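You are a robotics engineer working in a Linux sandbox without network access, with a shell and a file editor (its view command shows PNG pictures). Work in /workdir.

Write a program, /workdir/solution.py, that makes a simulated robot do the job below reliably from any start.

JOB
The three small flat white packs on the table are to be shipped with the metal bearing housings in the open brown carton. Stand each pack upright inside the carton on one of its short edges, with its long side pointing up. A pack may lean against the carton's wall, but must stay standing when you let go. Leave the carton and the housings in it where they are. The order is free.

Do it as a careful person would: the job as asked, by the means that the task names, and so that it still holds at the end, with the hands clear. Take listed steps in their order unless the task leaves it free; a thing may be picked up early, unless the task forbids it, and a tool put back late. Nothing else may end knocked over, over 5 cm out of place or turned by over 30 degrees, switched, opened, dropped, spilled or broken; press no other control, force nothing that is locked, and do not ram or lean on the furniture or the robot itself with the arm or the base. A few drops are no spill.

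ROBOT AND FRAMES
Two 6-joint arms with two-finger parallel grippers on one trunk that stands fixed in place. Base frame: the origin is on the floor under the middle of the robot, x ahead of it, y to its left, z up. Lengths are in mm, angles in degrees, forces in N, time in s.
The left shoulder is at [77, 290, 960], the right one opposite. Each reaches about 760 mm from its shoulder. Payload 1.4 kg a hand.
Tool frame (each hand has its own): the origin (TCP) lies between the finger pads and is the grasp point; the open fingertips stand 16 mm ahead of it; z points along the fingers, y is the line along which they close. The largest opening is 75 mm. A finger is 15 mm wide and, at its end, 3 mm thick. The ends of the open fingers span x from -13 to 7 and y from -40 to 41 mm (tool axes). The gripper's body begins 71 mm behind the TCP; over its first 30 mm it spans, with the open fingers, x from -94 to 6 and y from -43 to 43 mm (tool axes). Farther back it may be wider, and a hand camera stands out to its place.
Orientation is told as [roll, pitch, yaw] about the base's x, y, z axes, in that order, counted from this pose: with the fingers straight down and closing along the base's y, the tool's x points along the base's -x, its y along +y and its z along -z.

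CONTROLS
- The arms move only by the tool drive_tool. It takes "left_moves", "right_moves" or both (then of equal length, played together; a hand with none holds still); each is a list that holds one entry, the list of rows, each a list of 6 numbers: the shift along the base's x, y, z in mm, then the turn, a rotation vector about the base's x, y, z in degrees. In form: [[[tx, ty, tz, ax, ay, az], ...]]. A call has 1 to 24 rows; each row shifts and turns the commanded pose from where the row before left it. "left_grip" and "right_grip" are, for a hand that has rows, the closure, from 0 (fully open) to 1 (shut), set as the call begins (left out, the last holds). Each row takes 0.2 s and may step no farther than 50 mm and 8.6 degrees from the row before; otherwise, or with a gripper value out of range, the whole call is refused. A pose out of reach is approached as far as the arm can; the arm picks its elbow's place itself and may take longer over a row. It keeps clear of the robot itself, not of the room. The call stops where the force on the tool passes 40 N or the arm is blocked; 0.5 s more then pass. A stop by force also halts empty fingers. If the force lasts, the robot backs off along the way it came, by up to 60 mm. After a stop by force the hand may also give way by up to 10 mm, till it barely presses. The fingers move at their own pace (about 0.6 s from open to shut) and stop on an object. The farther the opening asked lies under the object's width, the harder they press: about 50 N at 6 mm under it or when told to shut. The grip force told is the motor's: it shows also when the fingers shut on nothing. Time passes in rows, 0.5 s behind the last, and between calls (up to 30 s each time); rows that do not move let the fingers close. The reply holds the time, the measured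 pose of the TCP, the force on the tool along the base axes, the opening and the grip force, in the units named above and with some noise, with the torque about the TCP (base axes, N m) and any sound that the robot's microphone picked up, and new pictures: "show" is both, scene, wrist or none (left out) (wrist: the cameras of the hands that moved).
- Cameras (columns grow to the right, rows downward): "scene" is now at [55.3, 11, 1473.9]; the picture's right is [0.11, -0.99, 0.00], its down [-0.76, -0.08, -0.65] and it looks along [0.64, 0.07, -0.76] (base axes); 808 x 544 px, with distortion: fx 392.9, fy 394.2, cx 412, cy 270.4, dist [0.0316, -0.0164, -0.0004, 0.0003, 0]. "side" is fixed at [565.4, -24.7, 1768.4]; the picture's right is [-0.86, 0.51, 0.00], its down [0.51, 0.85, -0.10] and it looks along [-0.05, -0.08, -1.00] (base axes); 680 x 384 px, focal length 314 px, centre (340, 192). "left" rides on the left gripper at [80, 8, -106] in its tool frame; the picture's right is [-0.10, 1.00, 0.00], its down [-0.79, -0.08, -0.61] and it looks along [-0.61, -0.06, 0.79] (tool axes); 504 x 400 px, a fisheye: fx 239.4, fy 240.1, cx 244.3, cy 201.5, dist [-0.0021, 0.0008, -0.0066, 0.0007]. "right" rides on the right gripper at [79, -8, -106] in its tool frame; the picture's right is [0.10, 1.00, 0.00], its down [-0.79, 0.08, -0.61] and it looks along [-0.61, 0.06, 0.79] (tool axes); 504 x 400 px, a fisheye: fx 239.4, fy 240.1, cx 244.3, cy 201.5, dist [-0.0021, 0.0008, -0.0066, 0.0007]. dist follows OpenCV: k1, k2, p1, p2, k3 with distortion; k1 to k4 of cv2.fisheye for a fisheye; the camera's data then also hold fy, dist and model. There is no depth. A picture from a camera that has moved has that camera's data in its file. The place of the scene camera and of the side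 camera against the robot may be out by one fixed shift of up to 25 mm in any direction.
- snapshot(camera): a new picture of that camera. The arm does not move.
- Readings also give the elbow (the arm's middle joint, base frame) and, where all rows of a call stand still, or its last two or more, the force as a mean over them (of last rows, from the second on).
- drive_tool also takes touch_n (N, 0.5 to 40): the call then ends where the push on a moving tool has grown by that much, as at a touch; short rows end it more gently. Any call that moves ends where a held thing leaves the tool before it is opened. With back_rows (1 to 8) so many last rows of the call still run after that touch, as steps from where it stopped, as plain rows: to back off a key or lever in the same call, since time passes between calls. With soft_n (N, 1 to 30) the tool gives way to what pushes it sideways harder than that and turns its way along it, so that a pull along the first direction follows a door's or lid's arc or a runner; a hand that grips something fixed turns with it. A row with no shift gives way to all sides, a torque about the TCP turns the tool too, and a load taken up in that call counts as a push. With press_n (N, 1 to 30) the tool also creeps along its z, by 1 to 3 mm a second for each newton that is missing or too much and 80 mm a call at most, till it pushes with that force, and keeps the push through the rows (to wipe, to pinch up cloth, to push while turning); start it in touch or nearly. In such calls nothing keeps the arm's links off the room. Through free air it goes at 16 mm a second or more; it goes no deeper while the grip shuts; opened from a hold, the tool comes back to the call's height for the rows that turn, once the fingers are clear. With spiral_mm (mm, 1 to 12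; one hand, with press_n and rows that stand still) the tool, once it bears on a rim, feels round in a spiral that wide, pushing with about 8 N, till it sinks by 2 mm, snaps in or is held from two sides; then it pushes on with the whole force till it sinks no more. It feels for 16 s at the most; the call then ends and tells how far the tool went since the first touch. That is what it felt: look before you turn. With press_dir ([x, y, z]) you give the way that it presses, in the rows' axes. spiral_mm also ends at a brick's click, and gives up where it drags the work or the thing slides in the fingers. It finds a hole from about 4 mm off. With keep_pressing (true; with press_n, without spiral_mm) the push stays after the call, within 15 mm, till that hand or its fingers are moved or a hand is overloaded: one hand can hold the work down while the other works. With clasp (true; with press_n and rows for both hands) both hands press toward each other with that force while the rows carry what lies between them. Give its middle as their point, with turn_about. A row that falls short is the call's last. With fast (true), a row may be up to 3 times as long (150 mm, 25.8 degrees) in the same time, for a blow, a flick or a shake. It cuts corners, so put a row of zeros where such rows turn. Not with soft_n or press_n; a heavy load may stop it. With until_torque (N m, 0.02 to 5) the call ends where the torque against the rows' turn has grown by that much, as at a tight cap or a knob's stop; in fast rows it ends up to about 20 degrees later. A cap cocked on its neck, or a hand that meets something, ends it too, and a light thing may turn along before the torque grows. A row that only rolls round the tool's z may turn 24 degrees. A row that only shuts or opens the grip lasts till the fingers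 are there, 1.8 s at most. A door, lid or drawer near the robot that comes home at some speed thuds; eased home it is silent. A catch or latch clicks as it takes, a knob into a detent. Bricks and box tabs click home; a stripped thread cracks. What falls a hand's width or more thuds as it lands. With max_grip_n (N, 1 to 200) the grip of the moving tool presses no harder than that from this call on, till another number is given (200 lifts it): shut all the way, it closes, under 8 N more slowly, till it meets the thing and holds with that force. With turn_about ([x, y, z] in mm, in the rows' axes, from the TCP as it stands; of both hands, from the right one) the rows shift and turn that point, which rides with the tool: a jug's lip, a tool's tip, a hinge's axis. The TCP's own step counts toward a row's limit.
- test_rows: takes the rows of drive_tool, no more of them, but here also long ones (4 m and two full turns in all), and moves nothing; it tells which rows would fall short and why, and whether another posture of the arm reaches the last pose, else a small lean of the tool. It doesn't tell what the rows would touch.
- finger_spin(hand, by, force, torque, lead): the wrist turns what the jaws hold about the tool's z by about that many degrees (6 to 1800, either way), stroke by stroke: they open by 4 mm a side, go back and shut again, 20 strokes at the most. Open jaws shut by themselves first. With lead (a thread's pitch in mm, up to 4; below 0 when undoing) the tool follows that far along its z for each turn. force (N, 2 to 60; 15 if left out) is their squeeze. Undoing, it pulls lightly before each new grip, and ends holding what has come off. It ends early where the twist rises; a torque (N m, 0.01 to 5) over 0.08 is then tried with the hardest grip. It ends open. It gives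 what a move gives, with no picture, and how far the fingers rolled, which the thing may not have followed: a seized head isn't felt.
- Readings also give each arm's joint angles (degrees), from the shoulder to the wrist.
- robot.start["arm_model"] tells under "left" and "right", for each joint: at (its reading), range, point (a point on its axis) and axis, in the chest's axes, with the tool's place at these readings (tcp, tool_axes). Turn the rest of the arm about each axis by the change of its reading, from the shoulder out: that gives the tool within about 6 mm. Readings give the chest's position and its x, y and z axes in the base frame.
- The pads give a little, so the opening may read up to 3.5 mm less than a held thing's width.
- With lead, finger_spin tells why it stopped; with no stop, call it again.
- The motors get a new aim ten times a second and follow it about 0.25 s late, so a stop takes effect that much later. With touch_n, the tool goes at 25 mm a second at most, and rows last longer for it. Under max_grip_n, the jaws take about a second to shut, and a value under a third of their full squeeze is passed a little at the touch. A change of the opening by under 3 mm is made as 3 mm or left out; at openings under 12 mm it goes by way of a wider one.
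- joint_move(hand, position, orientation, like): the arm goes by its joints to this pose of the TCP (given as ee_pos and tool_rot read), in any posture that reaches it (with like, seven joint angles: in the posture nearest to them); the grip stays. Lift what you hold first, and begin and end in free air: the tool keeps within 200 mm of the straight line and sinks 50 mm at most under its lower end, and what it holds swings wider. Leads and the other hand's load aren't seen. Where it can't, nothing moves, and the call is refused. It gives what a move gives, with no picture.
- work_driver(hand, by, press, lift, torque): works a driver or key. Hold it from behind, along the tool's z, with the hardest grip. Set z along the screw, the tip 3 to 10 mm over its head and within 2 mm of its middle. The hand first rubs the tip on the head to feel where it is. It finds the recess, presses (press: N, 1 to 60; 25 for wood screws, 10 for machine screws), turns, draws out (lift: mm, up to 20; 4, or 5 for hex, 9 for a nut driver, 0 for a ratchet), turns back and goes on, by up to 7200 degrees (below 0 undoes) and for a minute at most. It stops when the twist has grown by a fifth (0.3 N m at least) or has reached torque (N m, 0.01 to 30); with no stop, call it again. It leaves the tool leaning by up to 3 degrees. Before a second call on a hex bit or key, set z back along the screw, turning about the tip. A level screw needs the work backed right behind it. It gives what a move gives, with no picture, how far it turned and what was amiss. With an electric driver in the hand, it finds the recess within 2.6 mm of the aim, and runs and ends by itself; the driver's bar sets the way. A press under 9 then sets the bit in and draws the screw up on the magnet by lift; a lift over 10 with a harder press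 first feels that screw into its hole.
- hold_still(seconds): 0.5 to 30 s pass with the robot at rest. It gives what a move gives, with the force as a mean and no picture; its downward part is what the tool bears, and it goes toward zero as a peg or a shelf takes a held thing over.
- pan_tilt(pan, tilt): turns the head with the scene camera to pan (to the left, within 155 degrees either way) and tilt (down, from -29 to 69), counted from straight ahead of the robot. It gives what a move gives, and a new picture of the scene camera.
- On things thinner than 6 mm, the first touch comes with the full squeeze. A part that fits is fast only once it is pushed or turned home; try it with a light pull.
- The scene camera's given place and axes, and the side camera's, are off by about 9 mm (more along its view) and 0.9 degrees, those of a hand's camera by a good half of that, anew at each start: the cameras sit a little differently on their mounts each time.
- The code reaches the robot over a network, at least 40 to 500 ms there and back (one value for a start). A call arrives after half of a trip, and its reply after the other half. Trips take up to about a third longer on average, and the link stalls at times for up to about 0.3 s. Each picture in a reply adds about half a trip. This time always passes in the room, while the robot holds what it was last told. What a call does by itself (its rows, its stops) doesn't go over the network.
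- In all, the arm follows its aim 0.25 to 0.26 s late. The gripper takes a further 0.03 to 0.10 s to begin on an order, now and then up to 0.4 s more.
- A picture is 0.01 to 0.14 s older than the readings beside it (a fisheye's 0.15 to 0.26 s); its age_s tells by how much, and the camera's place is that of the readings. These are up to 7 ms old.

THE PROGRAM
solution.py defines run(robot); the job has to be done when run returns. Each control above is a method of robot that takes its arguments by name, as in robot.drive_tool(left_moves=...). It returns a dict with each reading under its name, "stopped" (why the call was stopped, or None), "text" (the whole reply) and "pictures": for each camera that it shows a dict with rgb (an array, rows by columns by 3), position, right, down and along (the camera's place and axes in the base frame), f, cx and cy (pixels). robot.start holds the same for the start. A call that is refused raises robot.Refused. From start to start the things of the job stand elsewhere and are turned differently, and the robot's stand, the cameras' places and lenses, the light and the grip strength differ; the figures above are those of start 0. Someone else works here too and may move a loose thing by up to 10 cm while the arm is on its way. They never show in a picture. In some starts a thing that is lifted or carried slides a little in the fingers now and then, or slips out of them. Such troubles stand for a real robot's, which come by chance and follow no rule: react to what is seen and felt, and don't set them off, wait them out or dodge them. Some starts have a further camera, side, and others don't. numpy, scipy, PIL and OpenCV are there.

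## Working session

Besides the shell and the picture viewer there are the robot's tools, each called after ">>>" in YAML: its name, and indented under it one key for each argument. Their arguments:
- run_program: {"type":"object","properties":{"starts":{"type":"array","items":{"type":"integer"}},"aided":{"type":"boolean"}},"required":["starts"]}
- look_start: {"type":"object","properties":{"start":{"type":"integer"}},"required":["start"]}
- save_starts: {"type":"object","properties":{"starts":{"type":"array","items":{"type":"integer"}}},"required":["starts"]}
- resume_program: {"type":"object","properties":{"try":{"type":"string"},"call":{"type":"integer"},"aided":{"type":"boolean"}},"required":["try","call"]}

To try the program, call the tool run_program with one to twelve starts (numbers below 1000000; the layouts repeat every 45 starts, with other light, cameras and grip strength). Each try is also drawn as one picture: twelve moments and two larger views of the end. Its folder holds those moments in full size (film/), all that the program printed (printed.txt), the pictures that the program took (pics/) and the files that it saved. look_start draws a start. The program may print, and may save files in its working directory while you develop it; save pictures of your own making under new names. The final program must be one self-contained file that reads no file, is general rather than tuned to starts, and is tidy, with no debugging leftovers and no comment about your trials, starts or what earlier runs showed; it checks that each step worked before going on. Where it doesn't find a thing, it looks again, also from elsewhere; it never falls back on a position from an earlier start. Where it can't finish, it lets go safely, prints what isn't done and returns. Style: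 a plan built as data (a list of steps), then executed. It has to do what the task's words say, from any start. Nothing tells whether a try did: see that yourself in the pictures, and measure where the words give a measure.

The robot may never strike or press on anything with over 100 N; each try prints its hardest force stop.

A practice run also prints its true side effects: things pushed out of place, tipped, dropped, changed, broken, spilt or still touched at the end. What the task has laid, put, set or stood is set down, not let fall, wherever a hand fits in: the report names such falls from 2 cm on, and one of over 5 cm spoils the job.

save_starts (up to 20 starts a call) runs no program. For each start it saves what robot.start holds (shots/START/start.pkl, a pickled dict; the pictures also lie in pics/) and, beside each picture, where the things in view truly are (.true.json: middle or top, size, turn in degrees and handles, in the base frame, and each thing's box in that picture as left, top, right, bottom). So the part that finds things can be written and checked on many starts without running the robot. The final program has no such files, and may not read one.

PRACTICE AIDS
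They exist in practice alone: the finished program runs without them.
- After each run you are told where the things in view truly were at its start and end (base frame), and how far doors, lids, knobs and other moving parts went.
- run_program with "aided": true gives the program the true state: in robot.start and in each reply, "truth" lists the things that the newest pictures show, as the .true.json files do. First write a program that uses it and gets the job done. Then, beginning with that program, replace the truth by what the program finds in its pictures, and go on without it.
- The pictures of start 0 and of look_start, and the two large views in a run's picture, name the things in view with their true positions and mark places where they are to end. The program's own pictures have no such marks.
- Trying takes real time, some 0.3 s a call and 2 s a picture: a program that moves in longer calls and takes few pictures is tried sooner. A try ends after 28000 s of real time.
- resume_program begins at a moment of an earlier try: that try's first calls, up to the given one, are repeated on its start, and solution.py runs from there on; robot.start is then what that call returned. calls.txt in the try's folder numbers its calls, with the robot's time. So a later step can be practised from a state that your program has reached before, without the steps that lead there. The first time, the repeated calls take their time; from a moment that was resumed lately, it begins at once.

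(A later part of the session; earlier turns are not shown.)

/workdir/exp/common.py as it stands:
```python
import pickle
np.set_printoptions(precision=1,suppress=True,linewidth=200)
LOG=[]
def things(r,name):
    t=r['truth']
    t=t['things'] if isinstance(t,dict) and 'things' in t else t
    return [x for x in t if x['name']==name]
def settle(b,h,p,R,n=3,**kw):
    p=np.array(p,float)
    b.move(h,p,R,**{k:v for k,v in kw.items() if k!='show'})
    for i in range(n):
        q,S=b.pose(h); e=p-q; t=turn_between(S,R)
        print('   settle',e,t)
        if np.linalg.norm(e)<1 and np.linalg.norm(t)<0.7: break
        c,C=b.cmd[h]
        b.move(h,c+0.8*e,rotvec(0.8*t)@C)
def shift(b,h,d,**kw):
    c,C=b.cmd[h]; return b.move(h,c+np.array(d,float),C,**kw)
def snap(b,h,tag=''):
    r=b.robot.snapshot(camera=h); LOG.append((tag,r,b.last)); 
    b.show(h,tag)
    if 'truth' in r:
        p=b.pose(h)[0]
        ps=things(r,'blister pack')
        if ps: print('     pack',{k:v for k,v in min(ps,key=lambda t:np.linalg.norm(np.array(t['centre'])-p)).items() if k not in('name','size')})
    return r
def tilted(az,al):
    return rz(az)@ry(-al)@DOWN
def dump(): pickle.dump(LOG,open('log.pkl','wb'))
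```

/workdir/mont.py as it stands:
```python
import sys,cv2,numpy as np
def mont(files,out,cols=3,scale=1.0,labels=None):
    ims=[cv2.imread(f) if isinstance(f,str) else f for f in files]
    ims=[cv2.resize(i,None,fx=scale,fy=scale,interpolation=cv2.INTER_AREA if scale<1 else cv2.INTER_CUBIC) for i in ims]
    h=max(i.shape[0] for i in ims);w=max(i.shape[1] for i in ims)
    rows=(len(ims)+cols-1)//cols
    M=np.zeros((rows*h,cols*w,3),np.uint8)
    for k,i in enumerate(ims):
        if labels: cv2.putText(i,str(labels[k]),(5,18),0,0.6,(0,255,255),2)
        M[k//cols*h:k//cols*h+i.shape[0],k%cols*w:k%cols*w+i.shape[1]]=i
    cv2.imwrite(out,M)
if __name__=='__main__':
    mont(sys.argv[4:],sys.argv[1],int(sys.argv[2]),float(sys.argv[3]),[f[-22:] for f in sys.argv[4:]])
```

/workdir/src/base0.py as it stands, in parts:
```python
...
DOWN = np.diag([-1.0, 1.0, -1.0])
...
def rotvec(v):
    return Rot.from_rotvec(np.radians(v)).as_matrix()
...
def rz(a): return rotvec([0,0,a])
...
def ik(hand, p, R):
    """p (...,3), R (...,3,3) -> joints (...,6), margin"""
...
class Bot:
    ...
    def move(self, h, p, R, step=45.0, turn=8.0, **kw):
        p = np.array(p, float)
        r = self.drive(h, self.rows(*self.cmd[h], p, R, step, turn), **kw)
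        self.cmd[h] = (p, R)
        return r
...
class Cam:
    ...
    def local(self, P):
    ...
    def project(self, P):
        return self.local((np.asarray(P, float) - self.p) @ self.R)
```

View /workdir/v/a.png

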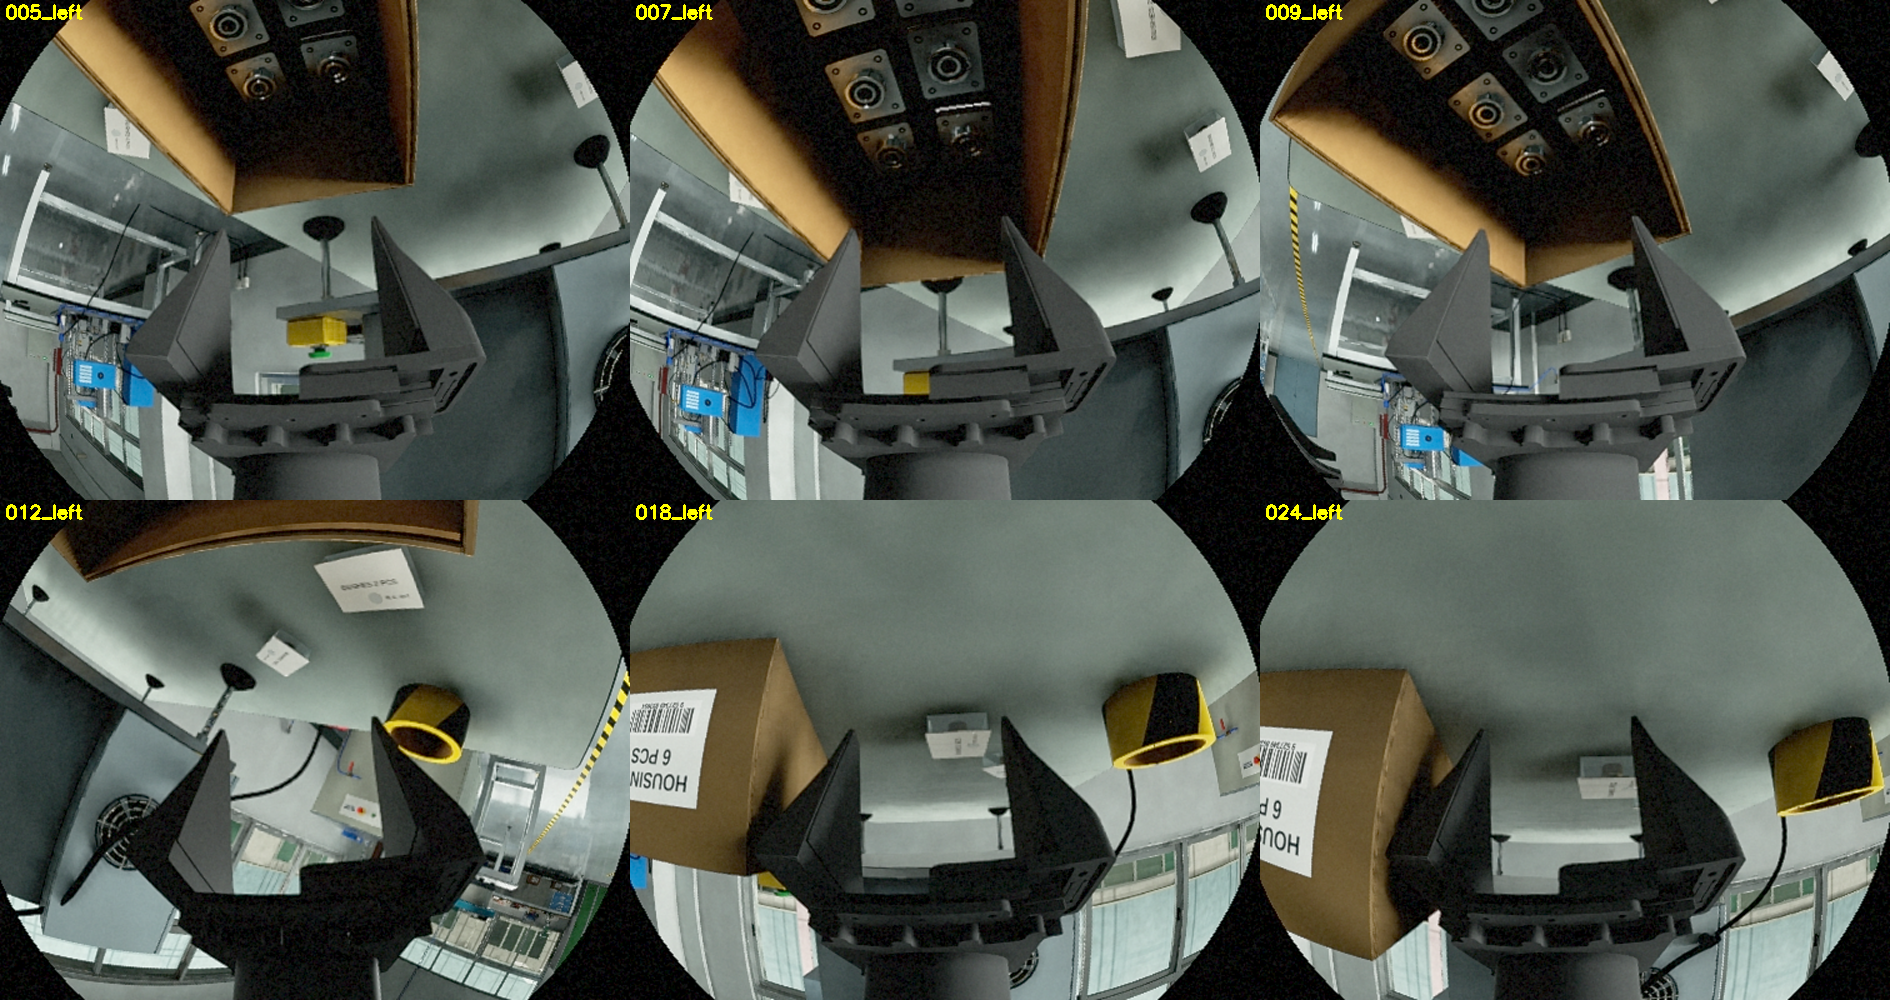

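```bash
cd /workdir; python3 - <<'E'
import cv2,numpy as np
from mont import mont
def crop(f,x0,y0,x1,y1,s,g=0.5):
    im=cv2.imread(f)[y0:y1,x0:x1]
    im=cv2.fastNlMeansDenoisingColored(im,None,3,3,5,11)
    return cv2.resize((255*(im/255.)**g).astype(np.uint8),None,fx=s,fy=s,interpolation=cv2.INTER_CUBIC)
d='runs/006_start8/pics/'
mont([crop(d+'007_left.png',100,0,400,220,3),crop(d+'009_left.png',0,0,360,240,2.6),crop(d+'012_left.png',200,0,400,140,4.5,0.8),crop(d+'018_left.png',200,140,330,230,7,0.8)],'v/a.png',2)
E
grep -E 'stopped|short|reach' runs/006_start8/printed.txt | head; cat runs/006_start8/calls.txt | head -12
```

```text
stopped stopped in row 1 (left hand): the force on the tool passed its limit at 44 N (the readings are from after the stop); the commanded pose is now the measured one
stopped in row 1 (left hand): the force on the tool passed its limit at 44 N (the readings are from after the stop); the commanded pose is now the measured one
1 0.9 s drive_tool
2 2.7 s drive_tool
3 5.1 s drive_tool
4 5.4 s snapshot
5 6.4 s drive_tool
6 6.8 s snapshot
7 8.2 s drive_tool
8 8.5 s snapshot
9 12.2 s drive_tool
10 12.5 s snapshot
11 14.0 s drive_tool
12 16.2 s drive_tool
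```

View /workdir/v/a.png

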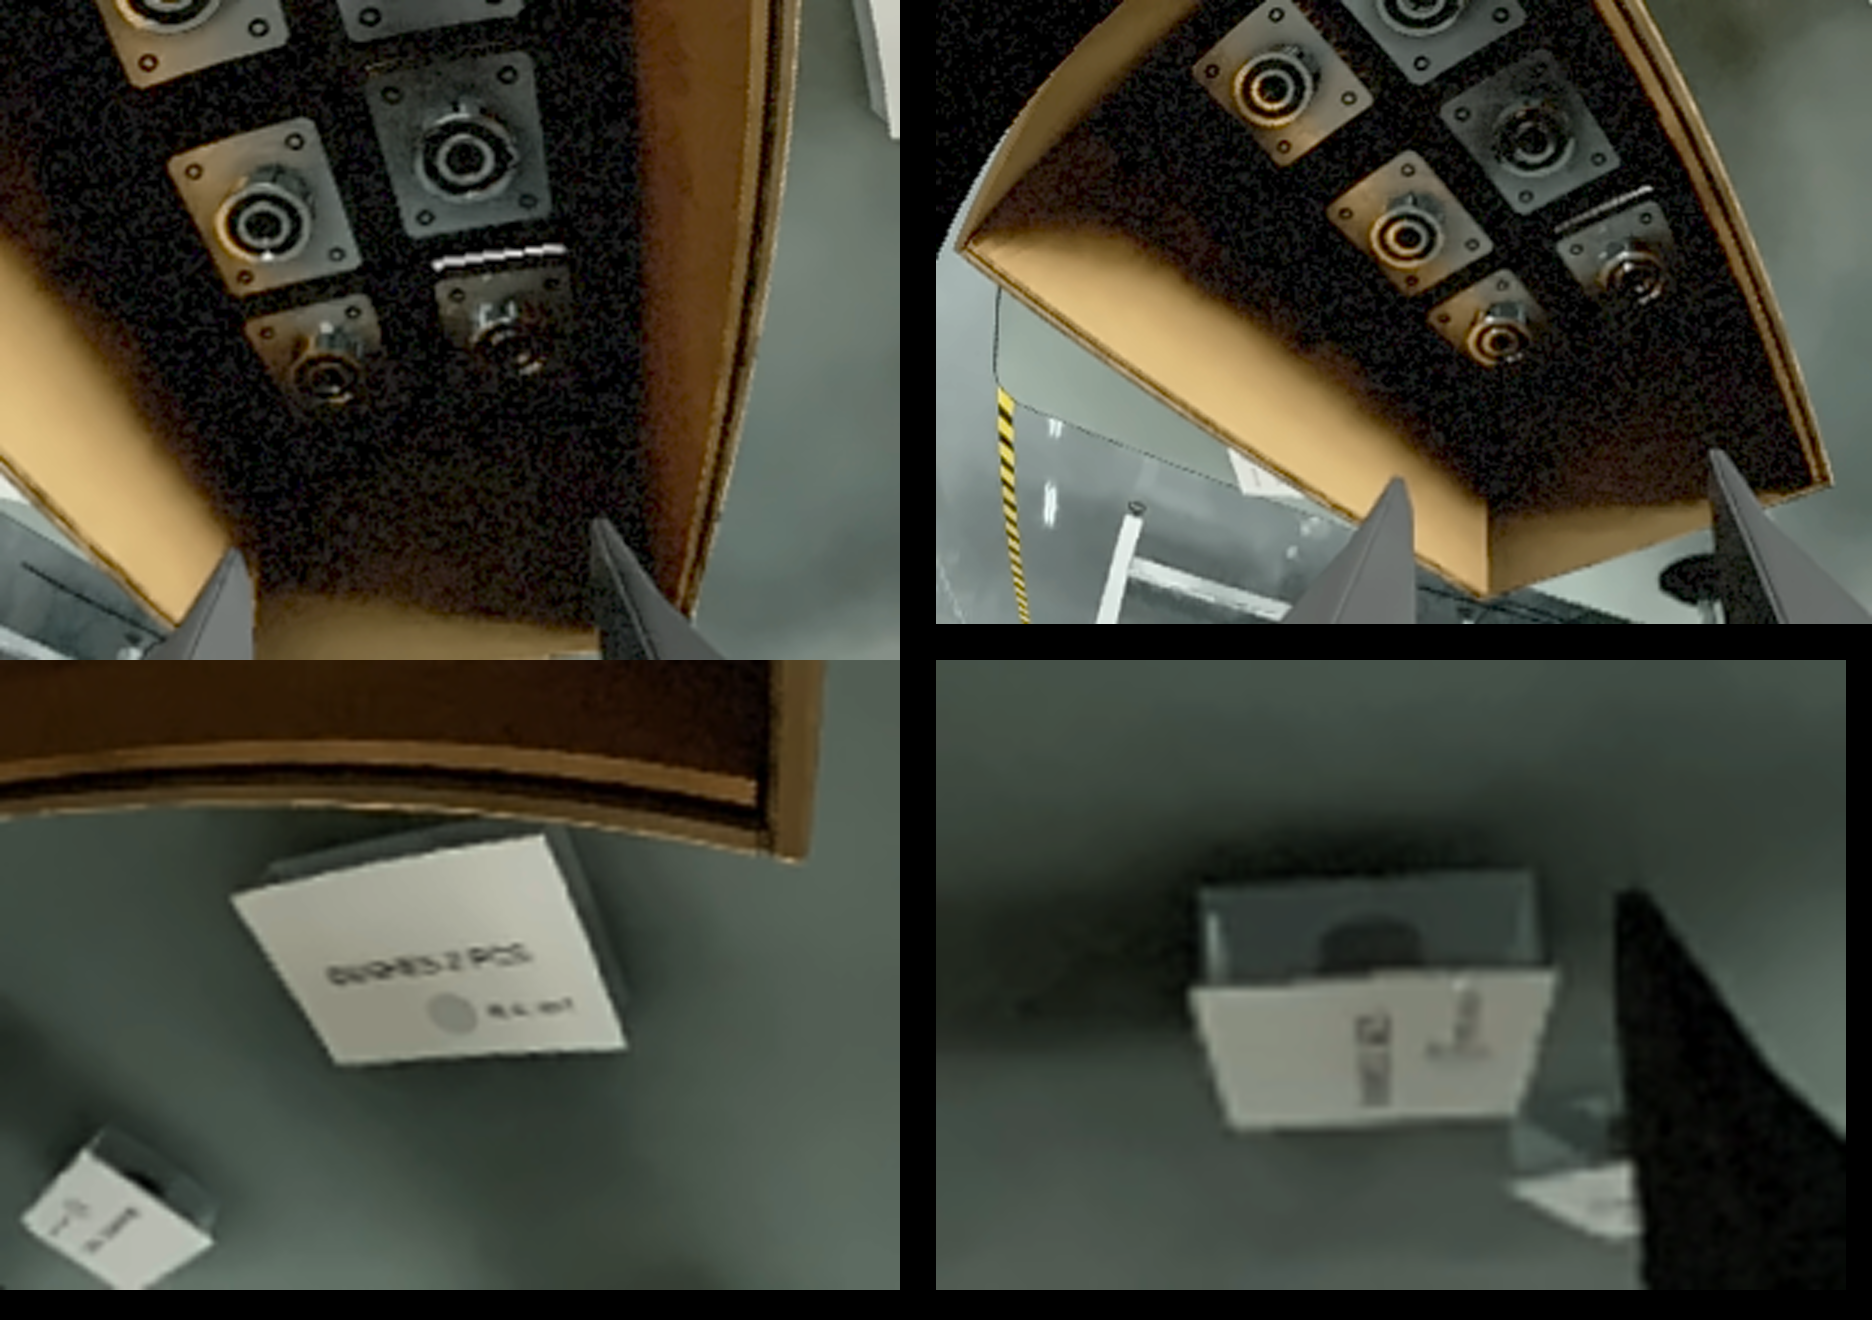

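```bash
cd /workdir; python3 - <<'E'
import pickle
L=pickle.load(open('runs/006_start8/log.pkl','rb'))
for i in (0,2):
    print(L[i][2]['stopped'],[l for l in L[i][2]['text'].split('\n') if not l.startswith(('right','left_','chest','head'))])
print(L[2][1].keys()); print(L[2][2].keys()); print({k:v for k,v in L[2][1]['pictures']['left'].items() if k!='rgb'})
E
cat > exp/e3.py <<'E'
def run(robot):
    b = Bot(robot); h='left'
    c=[t for t in things(robot.start,'open carton')][0]; print(c)
    C=np.array(c['centre']); 
    b.move(h,(288,170,1040),DOWN); shift(b,'right',(-30,-200,60))
    k=0
    for d,az,al in [((0,0,1010),-40,0),((60,-20,930),-30,15),((90,-20,900),-20,35),((110,0,900),-10,35),((90,-70,900),-50,35),((60,-70,900),-70,30),((40,60,900),0,20)]:
        p=np.array([C[0]+d[0],C[1]+d[1],d[2]]);R=tilted(az,al)
        print(ik(h,p,R))
        if ik(h,p,R)[1]<3: continue
        b.move(h,p,R); b.last=robot.hold_still(seconds=0.5)
        for i in range(3): snap(b,h,'carton%d'%k)
        k+=1
    dump()
E
cat src/base0.py exp/common.py exp/e3.py > solution.py
```

```text
None ['time_s: 5.1', "left joints allow a turn about the tool's z of: [120.0, -110.0]"]
None ['time_s: 8.2', "left hand out of reach, approached as far as the arm can: row 3 (row 3: the arm can't take that pose from this posture; short by 2.0 mm and 4.0 degrees)", "left joints allow a turn about the tool's z of: [20.0, -30.0]"]
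dict_keys(['stopped', 'text', 'taken', 'truth', 'pictures'])
dict_keys(['stopped', 'text', 'time_s', 'left_ee_pos', 'left_tool_rot', 'left_contact_force', 'left_moment', 'left_gripper_width', 'left_finger_force', 'left_joint angles', 'left_elbow', 'left hand out of reach, approached as far as the arm can', 'right_ee_pos', 'right_tool_rot', 'right_contact_force', 'right_moment', 'right_gripper_width', 'right_finger_force', 'right_joint angles', 'right_elbow', "left joints allow a turn about the tool's z of", 'chest position', 'chest axes', 'head pan, tilt', 'truth', 'pictures'])
{'position': array([416.3,  44.6, 969.2]), 'right': array([0.7426, 0.6631, 0.0936]), 'down': array([ 0.2955, -0.4499,  0.8428]), 'along': array([ 0.601 , -0.5982, -0.5301]), 'f': 239.4, 'cx': 244.3, 'cy': 201.5, 'fy': 240.1, 'dist': array([-0.0021,  0.0008, -0.0066,  0.0007]), 'model': 'fisheye', 'age_s': 0.208}
```

>>> run_program:
  starts: [17]
  aided: true

```text
start 17: the program ran to its end; ended at 27 s after 32 calls; force stops 0; side effects: none; picture: runs/007_start17/film.png
truly, at the start (base frame, mm): blister pack middle [437.0, -239.0, 758.0], turned 174.0 degrees; housing carton top [358.0, -24.0, 753.0], turned 17.0 degrees; blister pack middle [479.0, 175.0, 758.0], turned -16.0 degrees; blister pack middle [375.0, 136.0, 758.0], turned 23.0 degrees; bearing in the bearing housing middle [347.0, 1.0, 776.0], slid to 0.0 (shut 0.0, open 7.0); bearing in the bearing housing middle [289.0, -16.0, 776.0], slid to 0.0 (shut 0.0, open 7.0); open carton middle [358.0, -24.0, 806.0], turned 17.0 degrees; bearing in the bearing housing middle [410.0, 24.0, 776.0], slid to 0.0 (shut 0.0, open 7.0); bearing housing middle [347.0, 1.0, 763.0], turned 17.0 degrees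; bearing housing middle [289.0, -16.0, 763.0], turned 17.0 degrees; bearing housing middle [410.0, 24.0, 763.0], turned 16.0 degrees; roll of hazard tape middle [273.0, 325.0, 774.0], turned -90.0 degrees; bearing in the bearing housing middle [369.0, -49.0, 776.0], slid to 0.0 (shut 0.0, open 7.0); bearing in the bearing housing middle [299.0, -68.0, 776.0], slid to 0.0 (shut 0.0, open 7.0); bearing housing middle [369.0, -49.0, 763.0], turned 17.0 degrees; bearing in the bearing housing middle [427.0, -33.0, 776.0], slid to 0.0 (shut 0.0, open 7.0)
truly, at the end (base frame, mm): blister pack middle [437.0, -239.0, 758.0], turned 174.0 degrees; housing carton top [358.0, -24.0, 753.0], turned 17.0 degrees; blister pack middle [479.0, 175.0, 758.0], turned -16.0 degrees; blister pack middle [375.0, 136.0, 758.0], turned 23.0 degrees; bearing in the bearing housing middle [410.0, 24.0, 776.0], slid to 0.0 (shut 0.0, open 7.0); open carton middle [358.0, -24.0, 806.0], turned 17.0 degrees; bearing in the bearing housing middle [347.0, 1.0, 776.0], slid to 0.0 (shut 0.0, open 7.0); bearing housing middle [410.0, 24.0, 763.0], turned 16.0 degrees; bearing in the bearing housing middle [427.0, -33.0, 776.0], slid to 0.0 (shut 0.0, open 7.0); bearing housing middle [347.0, 1.0, 763.0], turned 17.0 degrees; bearing in the bearing housing middle [369.0, -49.0, 776.0], slid to 0.0 (shut 0.0, open 7.0); bearing housing middle [427.0, -33.0, 763.0], turned 18.0 degrees; bearing housing middle [369.0, -49.0, 763.0], turned 17.0 degrees; bearing in the bearing housing middle [289.0, -16.0, 776.0], slid to 0.0 (shut 0.0, open 7.0); bearing housing middle [289.0, -16.0, 763.0], turned 17.0 degrees; bearing in the bearing housing middle [299.0, -68.0, 776.0], slid to 0.0 (shut 0.0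, open 7.0)
truly, parts that move: bearing in the bearing housing slides from 0 (shut) to 7 (open) mm: 0 at the start, 0 to 0 on the way, 0 at the end
.5, 87.1, -4.2]), np.float64(27.633447000560977))
carton3 left t 17.1 [451.8 -94.4 894.9] err [ 3.8 -0.4 -5.1] [-0.5 -0.4  0.6] F [-4.6, 5.3, -1.0] w 75.0 0.0 q [44.7, 43.6, 0.0, 68.1, 32.8, 87.2, -3.9]
     pack {'centre': [437.0, -239.0, 758.0], 'yaw': 174.0, 'tilt': 0, 'foot_top_z': [750.0, 766.0]}
carton3 left t 17.1 [451.8 -94.4 894.9] err [ 3.8 -0.4 -5.1] [-0.5 -0.4  0.6] F [-4.6, 5.3, -1.0] w 75.0 0.0 q [44.7, 43.6, 0.0, 68.1, 32.8, 87.2, -3.9]
     pack {'centre': [437.0, -239.0, 758.0], 'yaw': 174.0, 'tilt': 0, 'foot_top_z': [750.0, 766.0]}
carton3 left t 17.1 [451.8 -94.4 894.9] err [ 3.8 -0.4 -5.1] [-0.5 -0.4  0.6] F [-4.6, 5.3, -1.0] w 75.0 0.0 q [44.7, 43.6, 0.0, 68.1, 32.8, 87.2, -3.9]
     pack {'centre': [437.0, -239.0, 758.0], 'yaw': 174.0, 'tilt': 0, 'foot_top_z': [750.0, 766.0]}
(array([ 45.7,  44.4,  63.2,  44.6,  78.1, -21.3]), np.float64(23.632176285987384))
carton4 left t 20.6 [421.5 -95.2 896.6] err [ 3.5 -1.2 -3.4] [-0.4 -0.4  0.7] F [-2.8, 3.4, 0.1] w 75.0 0.0 q [45.6, 44.7, 0.0, 63.6, 43.2, 78.4, -20.8]
     pack {'centre': [437.0, -239.0, 758.0], 'yaw': 174.0, 'tilt': 0, 'foot_top_z': [750.0, 766.0]}
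carton4 left t 20.6 [421.5 -95.2 896.6] err [ 3.5 -1.2 -3.4] [-0.4 -0.4  0.7] F [-2.8, 3.4, 0.1] w 75.0 0.0 q [45.6, 44.7, 0.0, 63.6, 43.2, 78.4, -20.8]
     pack {'centre': [437.0, -239.0, 758.0], 'yaw': 174.0, 'tilt': 0, 'foot_top_z': [750.0, 766.0]}
carton4 left t 20.6 [421.5 -95.2 896.6] err [ 3.5 -1.2 -3.4] [-0.4 -0.4  0.7] F [-2.8, 3.4, 0.1] w 75.0 0.0 q [45.6, 44.7, 0.0, 63.6, 43.2, 78.4, -20.8]
     pack {'centre': [437.0, -239.0, 758.0], 'yaw': 174.0, 'tilt': 0, 'foot_top_z': [750.0, 766.0]}
(array([ 39.3,  29.3,  85.4,  49.6, 102.5,  37.6]), np.float64(38.40808931932051))
carton5 left t 25.5 [399.3  30.6 887.3] err [  1.3  -5.4 -12.7] [ 0.   0.3 -0.6] F [2.1, -3.1, -0.7] w 75.0 0.0 q [39.7, 31.0, 0.0, 85.6, 47.8, 102.3, 37.4]
     pack {'centre': [375.0, 136.0, 758.0], 'yaw': 23.0, 'tilt': 0, 'foot_top_z': [750.0, 766.0]}
carton5 left t 25.5 [399.3  30.6 887.3] err [  1.3  -5.4 -12.7] [ 0.   0.3 -0.6] F [2.1, -3.1, -0.7] w 75.0 0.0 q [39.7, 31.0, 0.0, 85.6, 47.8, 102.3, 37.4]
     pack {'centre': [375.0, 136.0, 758.0], 'yaw': 23.0, 'tilt': 0, 'foot_top_z': [750.0, 766.0]}
carton5 left t 25.5 [399.3  30.6 887.3] err [  1.3  -5.4 -12.7] [ 0.   0.3 -0.6] F [2.1, -3.1, -0.7] w 75.0 0.0 q [39.7, 31.0, 0.0, 85.6, 47.8, 102.3, 37.4]
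     pack {'centre': [375.0, 136.0, 758.0], 'yaw': 23.0, 'tilt': 0, 'foot_top_z': [750.0, 766.0]}
```

```bash
cd /workdir; python3 - <<'E'
import pickle,cv2,numpy as np
from mont import mont
L=pickle.load(open('runs/007_start17/log.pkl','rb'))
ims=[]
for k in range(6):
    im=np.mean([L[3*k+i][1]['pictures']['left']['rgb'] for i in range(3)],0)
    np.save(f'v/c{k}.npy',im)
    ims.append((255*(im[:300,:,::-1]/255)**0.5).astype(np.uint8).copy())
mont(ims,'v/a.png',2,1.8,list(range(6)))
E
```

```text
(no output)
```

View /workdir/v/a.png

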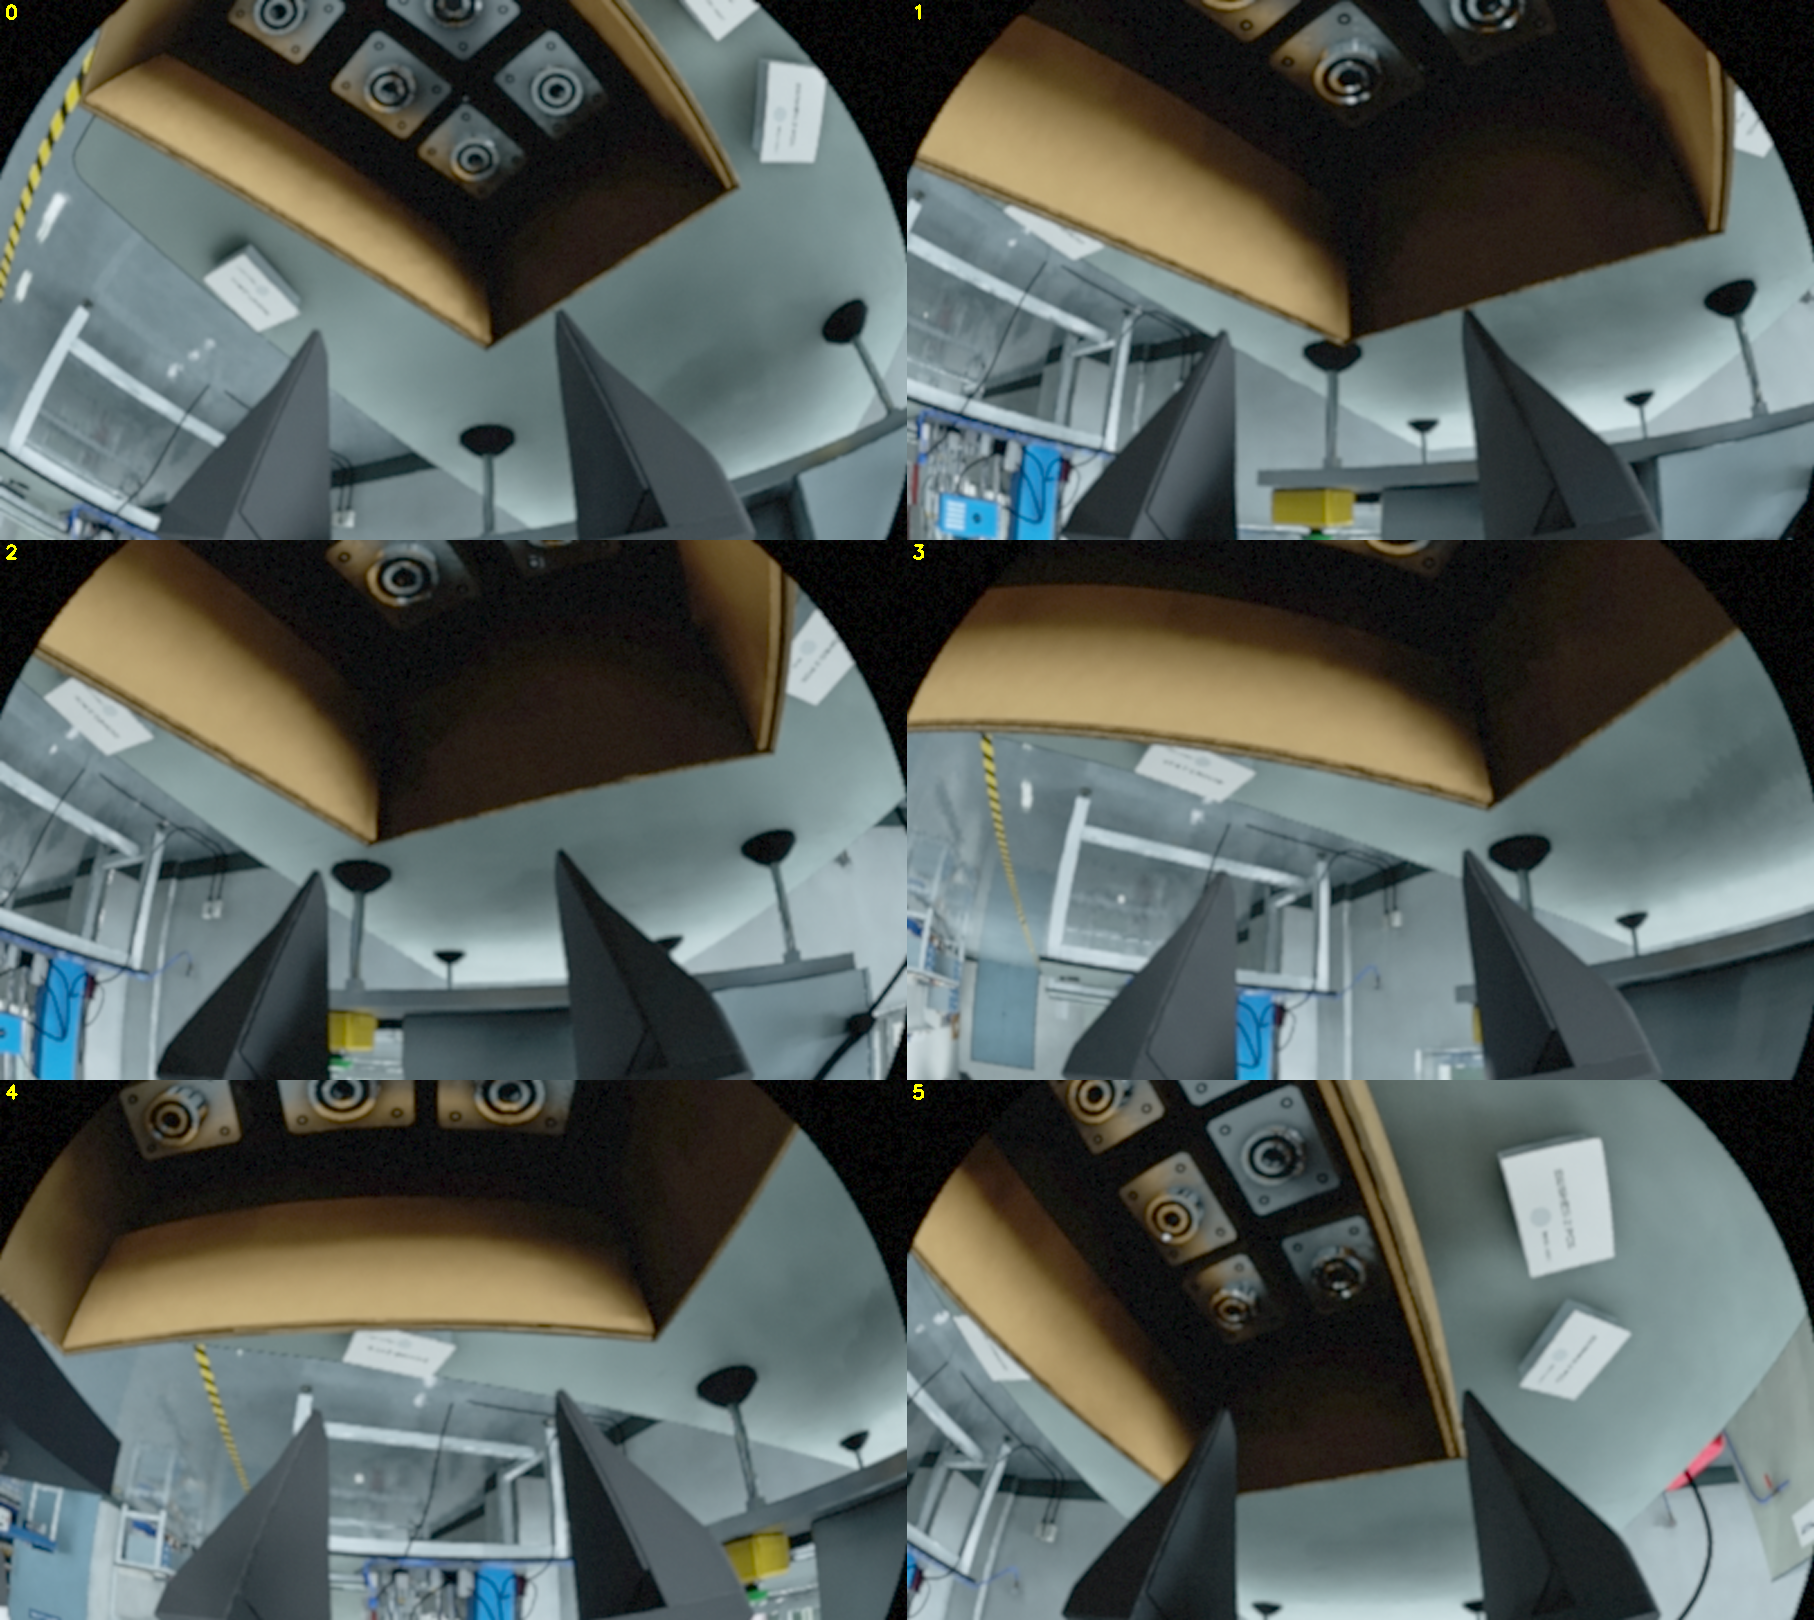

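```bash
cd /workdir; cat > g2.py <<'E'
import sys;sys.path.insert(0,'src')
from base0 import *
import pickle
from mont import mont
L=pickle.load(open('runs/007_start17/log.pkl','rb'))
def z(k,x0,y0,x1,y1,s,g=0.45):
    im=np.load(f'v/c{k}.npy')[y0:y1,x0:x1,::-1]
    im=cv2.resize((255*(im/255)**g).astype(np.uint8),None,fx=s,fy=s,interpolation=cv2.INTER_CUBIC)
    for a in range((x0//20+1)*20,x1,20):
        x=int((a-x0+.5)*s);cv2.line(im,(x,0),(x,8),(0,255,255));cv2.putText(im,str(a),(x-10,20),0,0.4,(0,255,255))
    for a in range((y0//20+1)*20,y1,20):
        x=int((a-y0+.5)*s);cv2.line(im,(0,x),(8,x),(0,255,255));cv2.putText(im,str(a),(10,x+4),0,0.4,(0,255,255))
    return im
if __name__=='__main__':
    mont([z(0,30,0,430,200,4),z(5,0,0,400,240,4)],'v/a.png',1)
E
python3 g2.py
```

```text
(no output)
```

View /workdir/v/a.png

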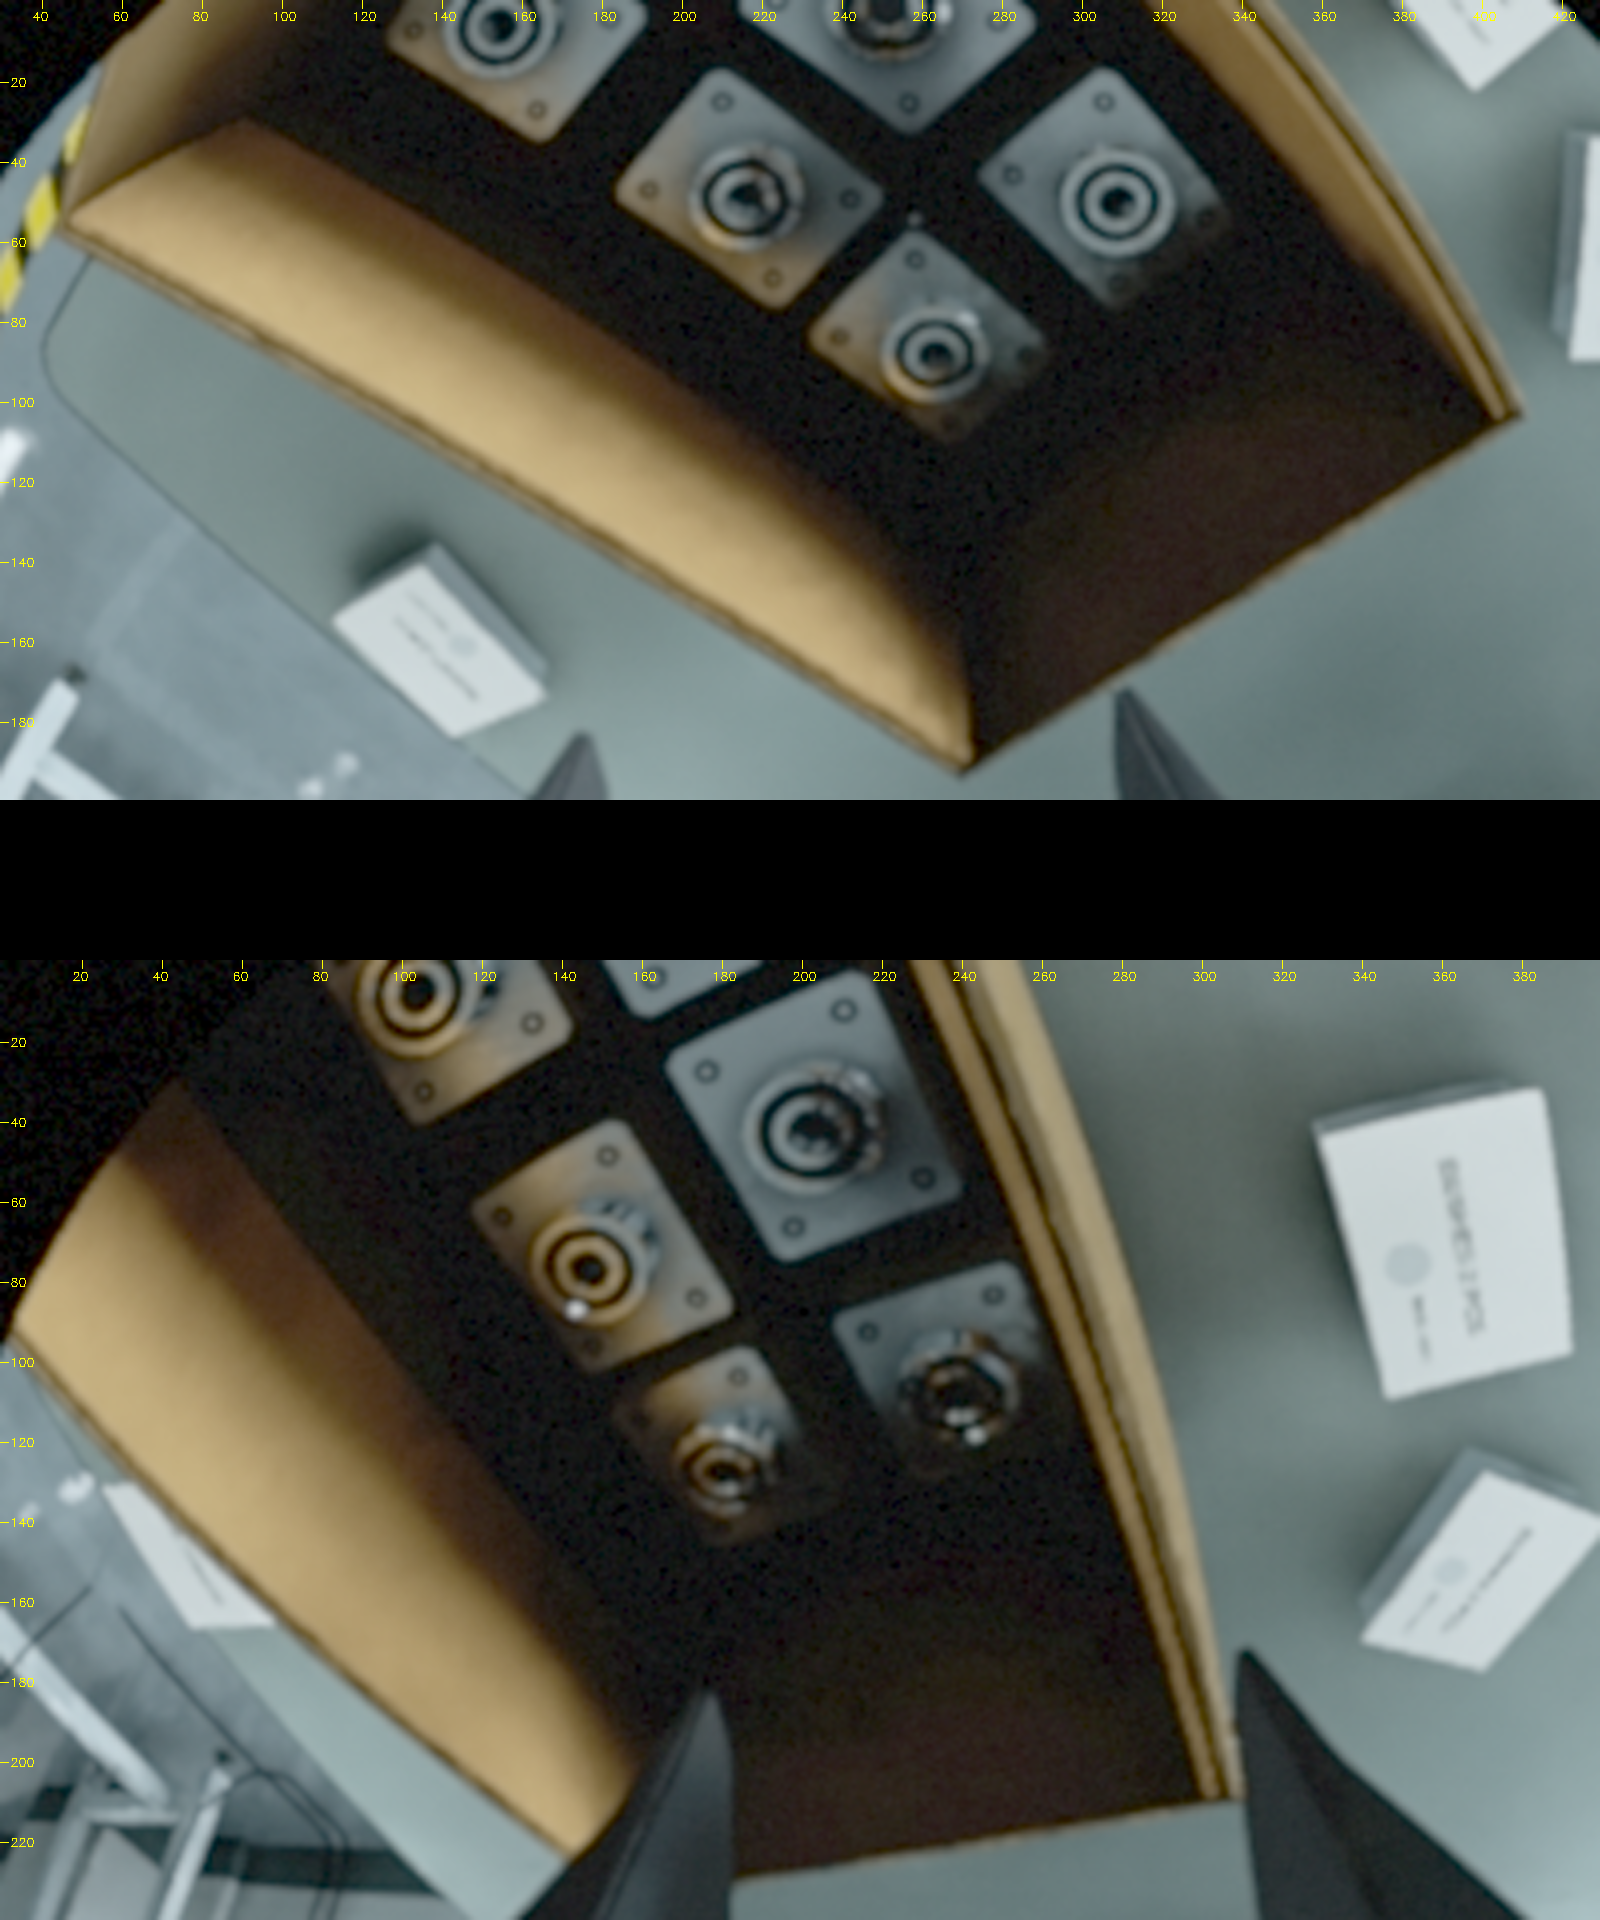

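```bash
cd /workdir; cat >> src/base0.py <<'E'
    def rays(self, uv):
        m = (np.asarray(uv, float) - self.c) / self.f
        if self.fisheye:
            d = np.hypot(m[..., 0], m[..., 1]) + 1e-9; t = d.copy(); k = self.k
            for _ in range(6):
                t2 = t * t
                t = d / (1 + t2 * (k[0] + t2 * (k[1] + t2 * (k[2] + t2 * k[3]))))
            v = np.concatenate([m * (np.sin(t) / d)[..., None], np.cos(t)[..., None]], -1)
        else:
            v = np.concatenate([m, np.ones_like(m[..., :1])], -1)
            for _ in range(6):
                v[..., :2] += m - (self.local(v) - self.c) / self.f
        return v @ self.R.T
    def on_plane(self, uv, z):
        v = self.rays(uv)
        return self.p + v * ((z - self.p[2]) / v[..., 2])[..., None]
E
cat > g3.py <<'E'
from g2 import *
from scipy.optimize import least_squares
np.set_printoptions(precision=1,suppress=True,linewidth=200)
H={'A':(3,-27,0),'B':(63,-28,1),'C':(64,31,-1),'D':(-69,-25,-2),'E':(-4,27,0)}
obs={0:dict(holes={'A':[(722,101),(649,190),(772,278),(850,199)],'B':[(915,259),(839,336),(1026,355)],'C':[(1104,102),(1012,175),(1120,284),(1207,215)],'D':[(413,29),(537,109),(612,23)],'E':[(909,104),(997,22),(778,17)]},bear={'A':(743,197),'B':(932,355),'C':(1117,201),'D':(498,25)},rim={(1,-1):(962,776),(1,1):(1524,414),(-1,-1):(60,229)}),
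5:dict(holes={'A':[(608,196),(502,257),(697,338),(594,386)],'E':[(843,50),(707,111),(793,266),(923,218)],'C':[(993,334),(868,372)],'B':[(738,417)],'D':[(532,63),(424,131)]},bear={'A':(584,311),'E':(803,172),'D':(415,33)},rim={(1,1):(1243,838)})}
def px(k,p): return np.array(p,float)/4-0.5+[30 if k==0 else 0,0]
def cam(k,x):
    c=Cam(L[3*k][1]['pictures']['left']);R=rz(-17);c.p=R@(c.p-[358,-24,750])+x[:3];c.R=rotvec(x[3:6])@R@c.R;return c
def res(x,assign=None):
    out=[]
    a,b,h,zr,zb=x[12:17]
    for i,k in enumerate(obs):
        c=cam(k,x[6*i:6*i+6]);o=obs[k]
        for n,pts in o['holes'].items():
            P=np.array([rz(H[n][2])@[sx*a,sy*b,h]+[H[n][0],H[n][1],3] for sx in(-1,1) for sy in(-1,1)]);uv=c.project(P)
            for p in pts:
                d=uv-px(k,p);out+=list(d[np.argmin((d**2).sum(1))])
        for n,p in o['bear'].items(): out+=list(c.project([H[n][0],H[n][1],zb])-px(k,p))
        for (sx,sy),p in o['rim'].items(): out+=list(c.project([112*sx,72*sy,zr])-px(k,p))
    return np.array(out+[(zb-29.5)*2])
x=np.r_[np.zeros(12),19,14,8,112,29.5]
r=least_squares(res,x,loss='soft_l1');x=r.x;print(x,np.abs(r.fun).mean(),np.abs(r.fun).max())
c0,c5=cam(0,x[:6]),cam(5,x[6:12]);zr=x[15]
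for n,pts in dict(flapin=[(910,0),(1040,310),(1140,600),(1203,838)],flapout=[(937,0),(1063,310),(1162,600),(1222,838)],wallin=[(968,0),(1090,310),(1180,600),(1229,838)],wallout=[(1000,0),(1115,310),(1198,600)],minusout=[(100,492),(300,682),(560,902)]).items():
    print(n,c5.on_plane(px(5,pts),zr)[:,:2].tolist().__class__ and c5.on_plane(px(5,pts),zr)[:,:2].round(1).tolist())
print('flap top',c0.on_plane(px(0,[(70,217),(972,755),(1503,420),(1485,415)]),zr))
for y in (-69,-66,-63,-60,-57):
  o=[]
  for c,k,pts in((c0,0,[(245,119),(400,205),(600,340),(750,460)]),(c5,5,[(185,120),(380,415),(520,600)])):
    v=c.rays(px(k,pts));P=c.p+v*((y-c.p[1])/v[:,1])[:,None];o+=P[:,[0,2]].round().tolist()
  print(y,o)
print(c0.p,c5.p)
# flange corners/edges
print(c5.on_plane(px(5,[(668,108),(785,302),(962,232),(860,10)]),3+x[14]))
print(c5.on_plane(px(5,[(743,172),(863,172),(803,112),(803,232)]),29.5))
E
python3 g3.py
```

```text
[  1.6  -4.   -7.8  -0.9   2.6   3.7   4.   -5.1  -5.7  -1.6   2.6   3.1  19.1  14.   19.2 109.3  29.5] 0.3652921877561768 4.049992398706763
flapin [[-35.3, 65.5], [1.3, 65.9], [46.9, 65.9], [109.9, 64.7]]
flapout [[-34.4, 67.8], [2.0, 68.2], [47.8, 68.9], [111.1, 68.2]]
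wallin [[-33.4, 70.4], [2.9, 71.0], [48.5, 71.3], [111.5, 69.5]]
wallout [[-32.5, 73.1], [3.6, 73.5], [49.3, 73.7]]
minusout [[-41.4, -74.1], [10.8, -72.7], [91.5, -74.3]]
flap top [[-109.6  -67.9  109.3]
 [ 108.4  -65.1  109.3]
 [ 110.9   67.4  109.3]
 [ 107.6   64.6  109.3]]
-69 [[-110.0, 45.0], [-63.0, 44.0], [-4.0, 48.0], [42.0, 55.0], [-88.0, 44.0], [-7.0, 51.0], [48.0, 56.0]]
-66 [[-107.0, 50.0], [-61.0, 50.0], [-4.0, 53.0], [40.0, 60.0], [-87.0, 48.0], [-7.0, 55.0], [46.0, 59.0]]
-63 [[-105.0, 56.0], [-60.0, 55.0], [-4.0, 59.0], [38.0, 66.0], [-86.0, 51.0], [-8.0, 58.0], [44.0, 62.0]]
-60 [[-102.0, 61.0], [-59.0, 61.0], [-5.0, 65.0], [37.0, 71.0], [-85.0, 54.0], [-9.0, 61.0], [42.0, 65.0]]
-57 [[-100.0, 67.0], [-57.0, 67.0], [-5.0, 70.0], [35.0, 76.0], [-84.0, 58.0], [-10.0, 64.0], [40.0, 68.0]]
[-14.3  40.2 250. ] [-44.   76.4 205.2]
[[-26.6   7.   22.2]
 [ 22.    8.4  22.2]
 [ 20.6  47.5  22.2]
 [-28.9  47.   22.2]]
[[ -9.2  16.3  29.5]
 [ -0.1  36.4  29.5]
 [-15.4  31.4  29.5]
 [  6.9  21.   29.5]]
```

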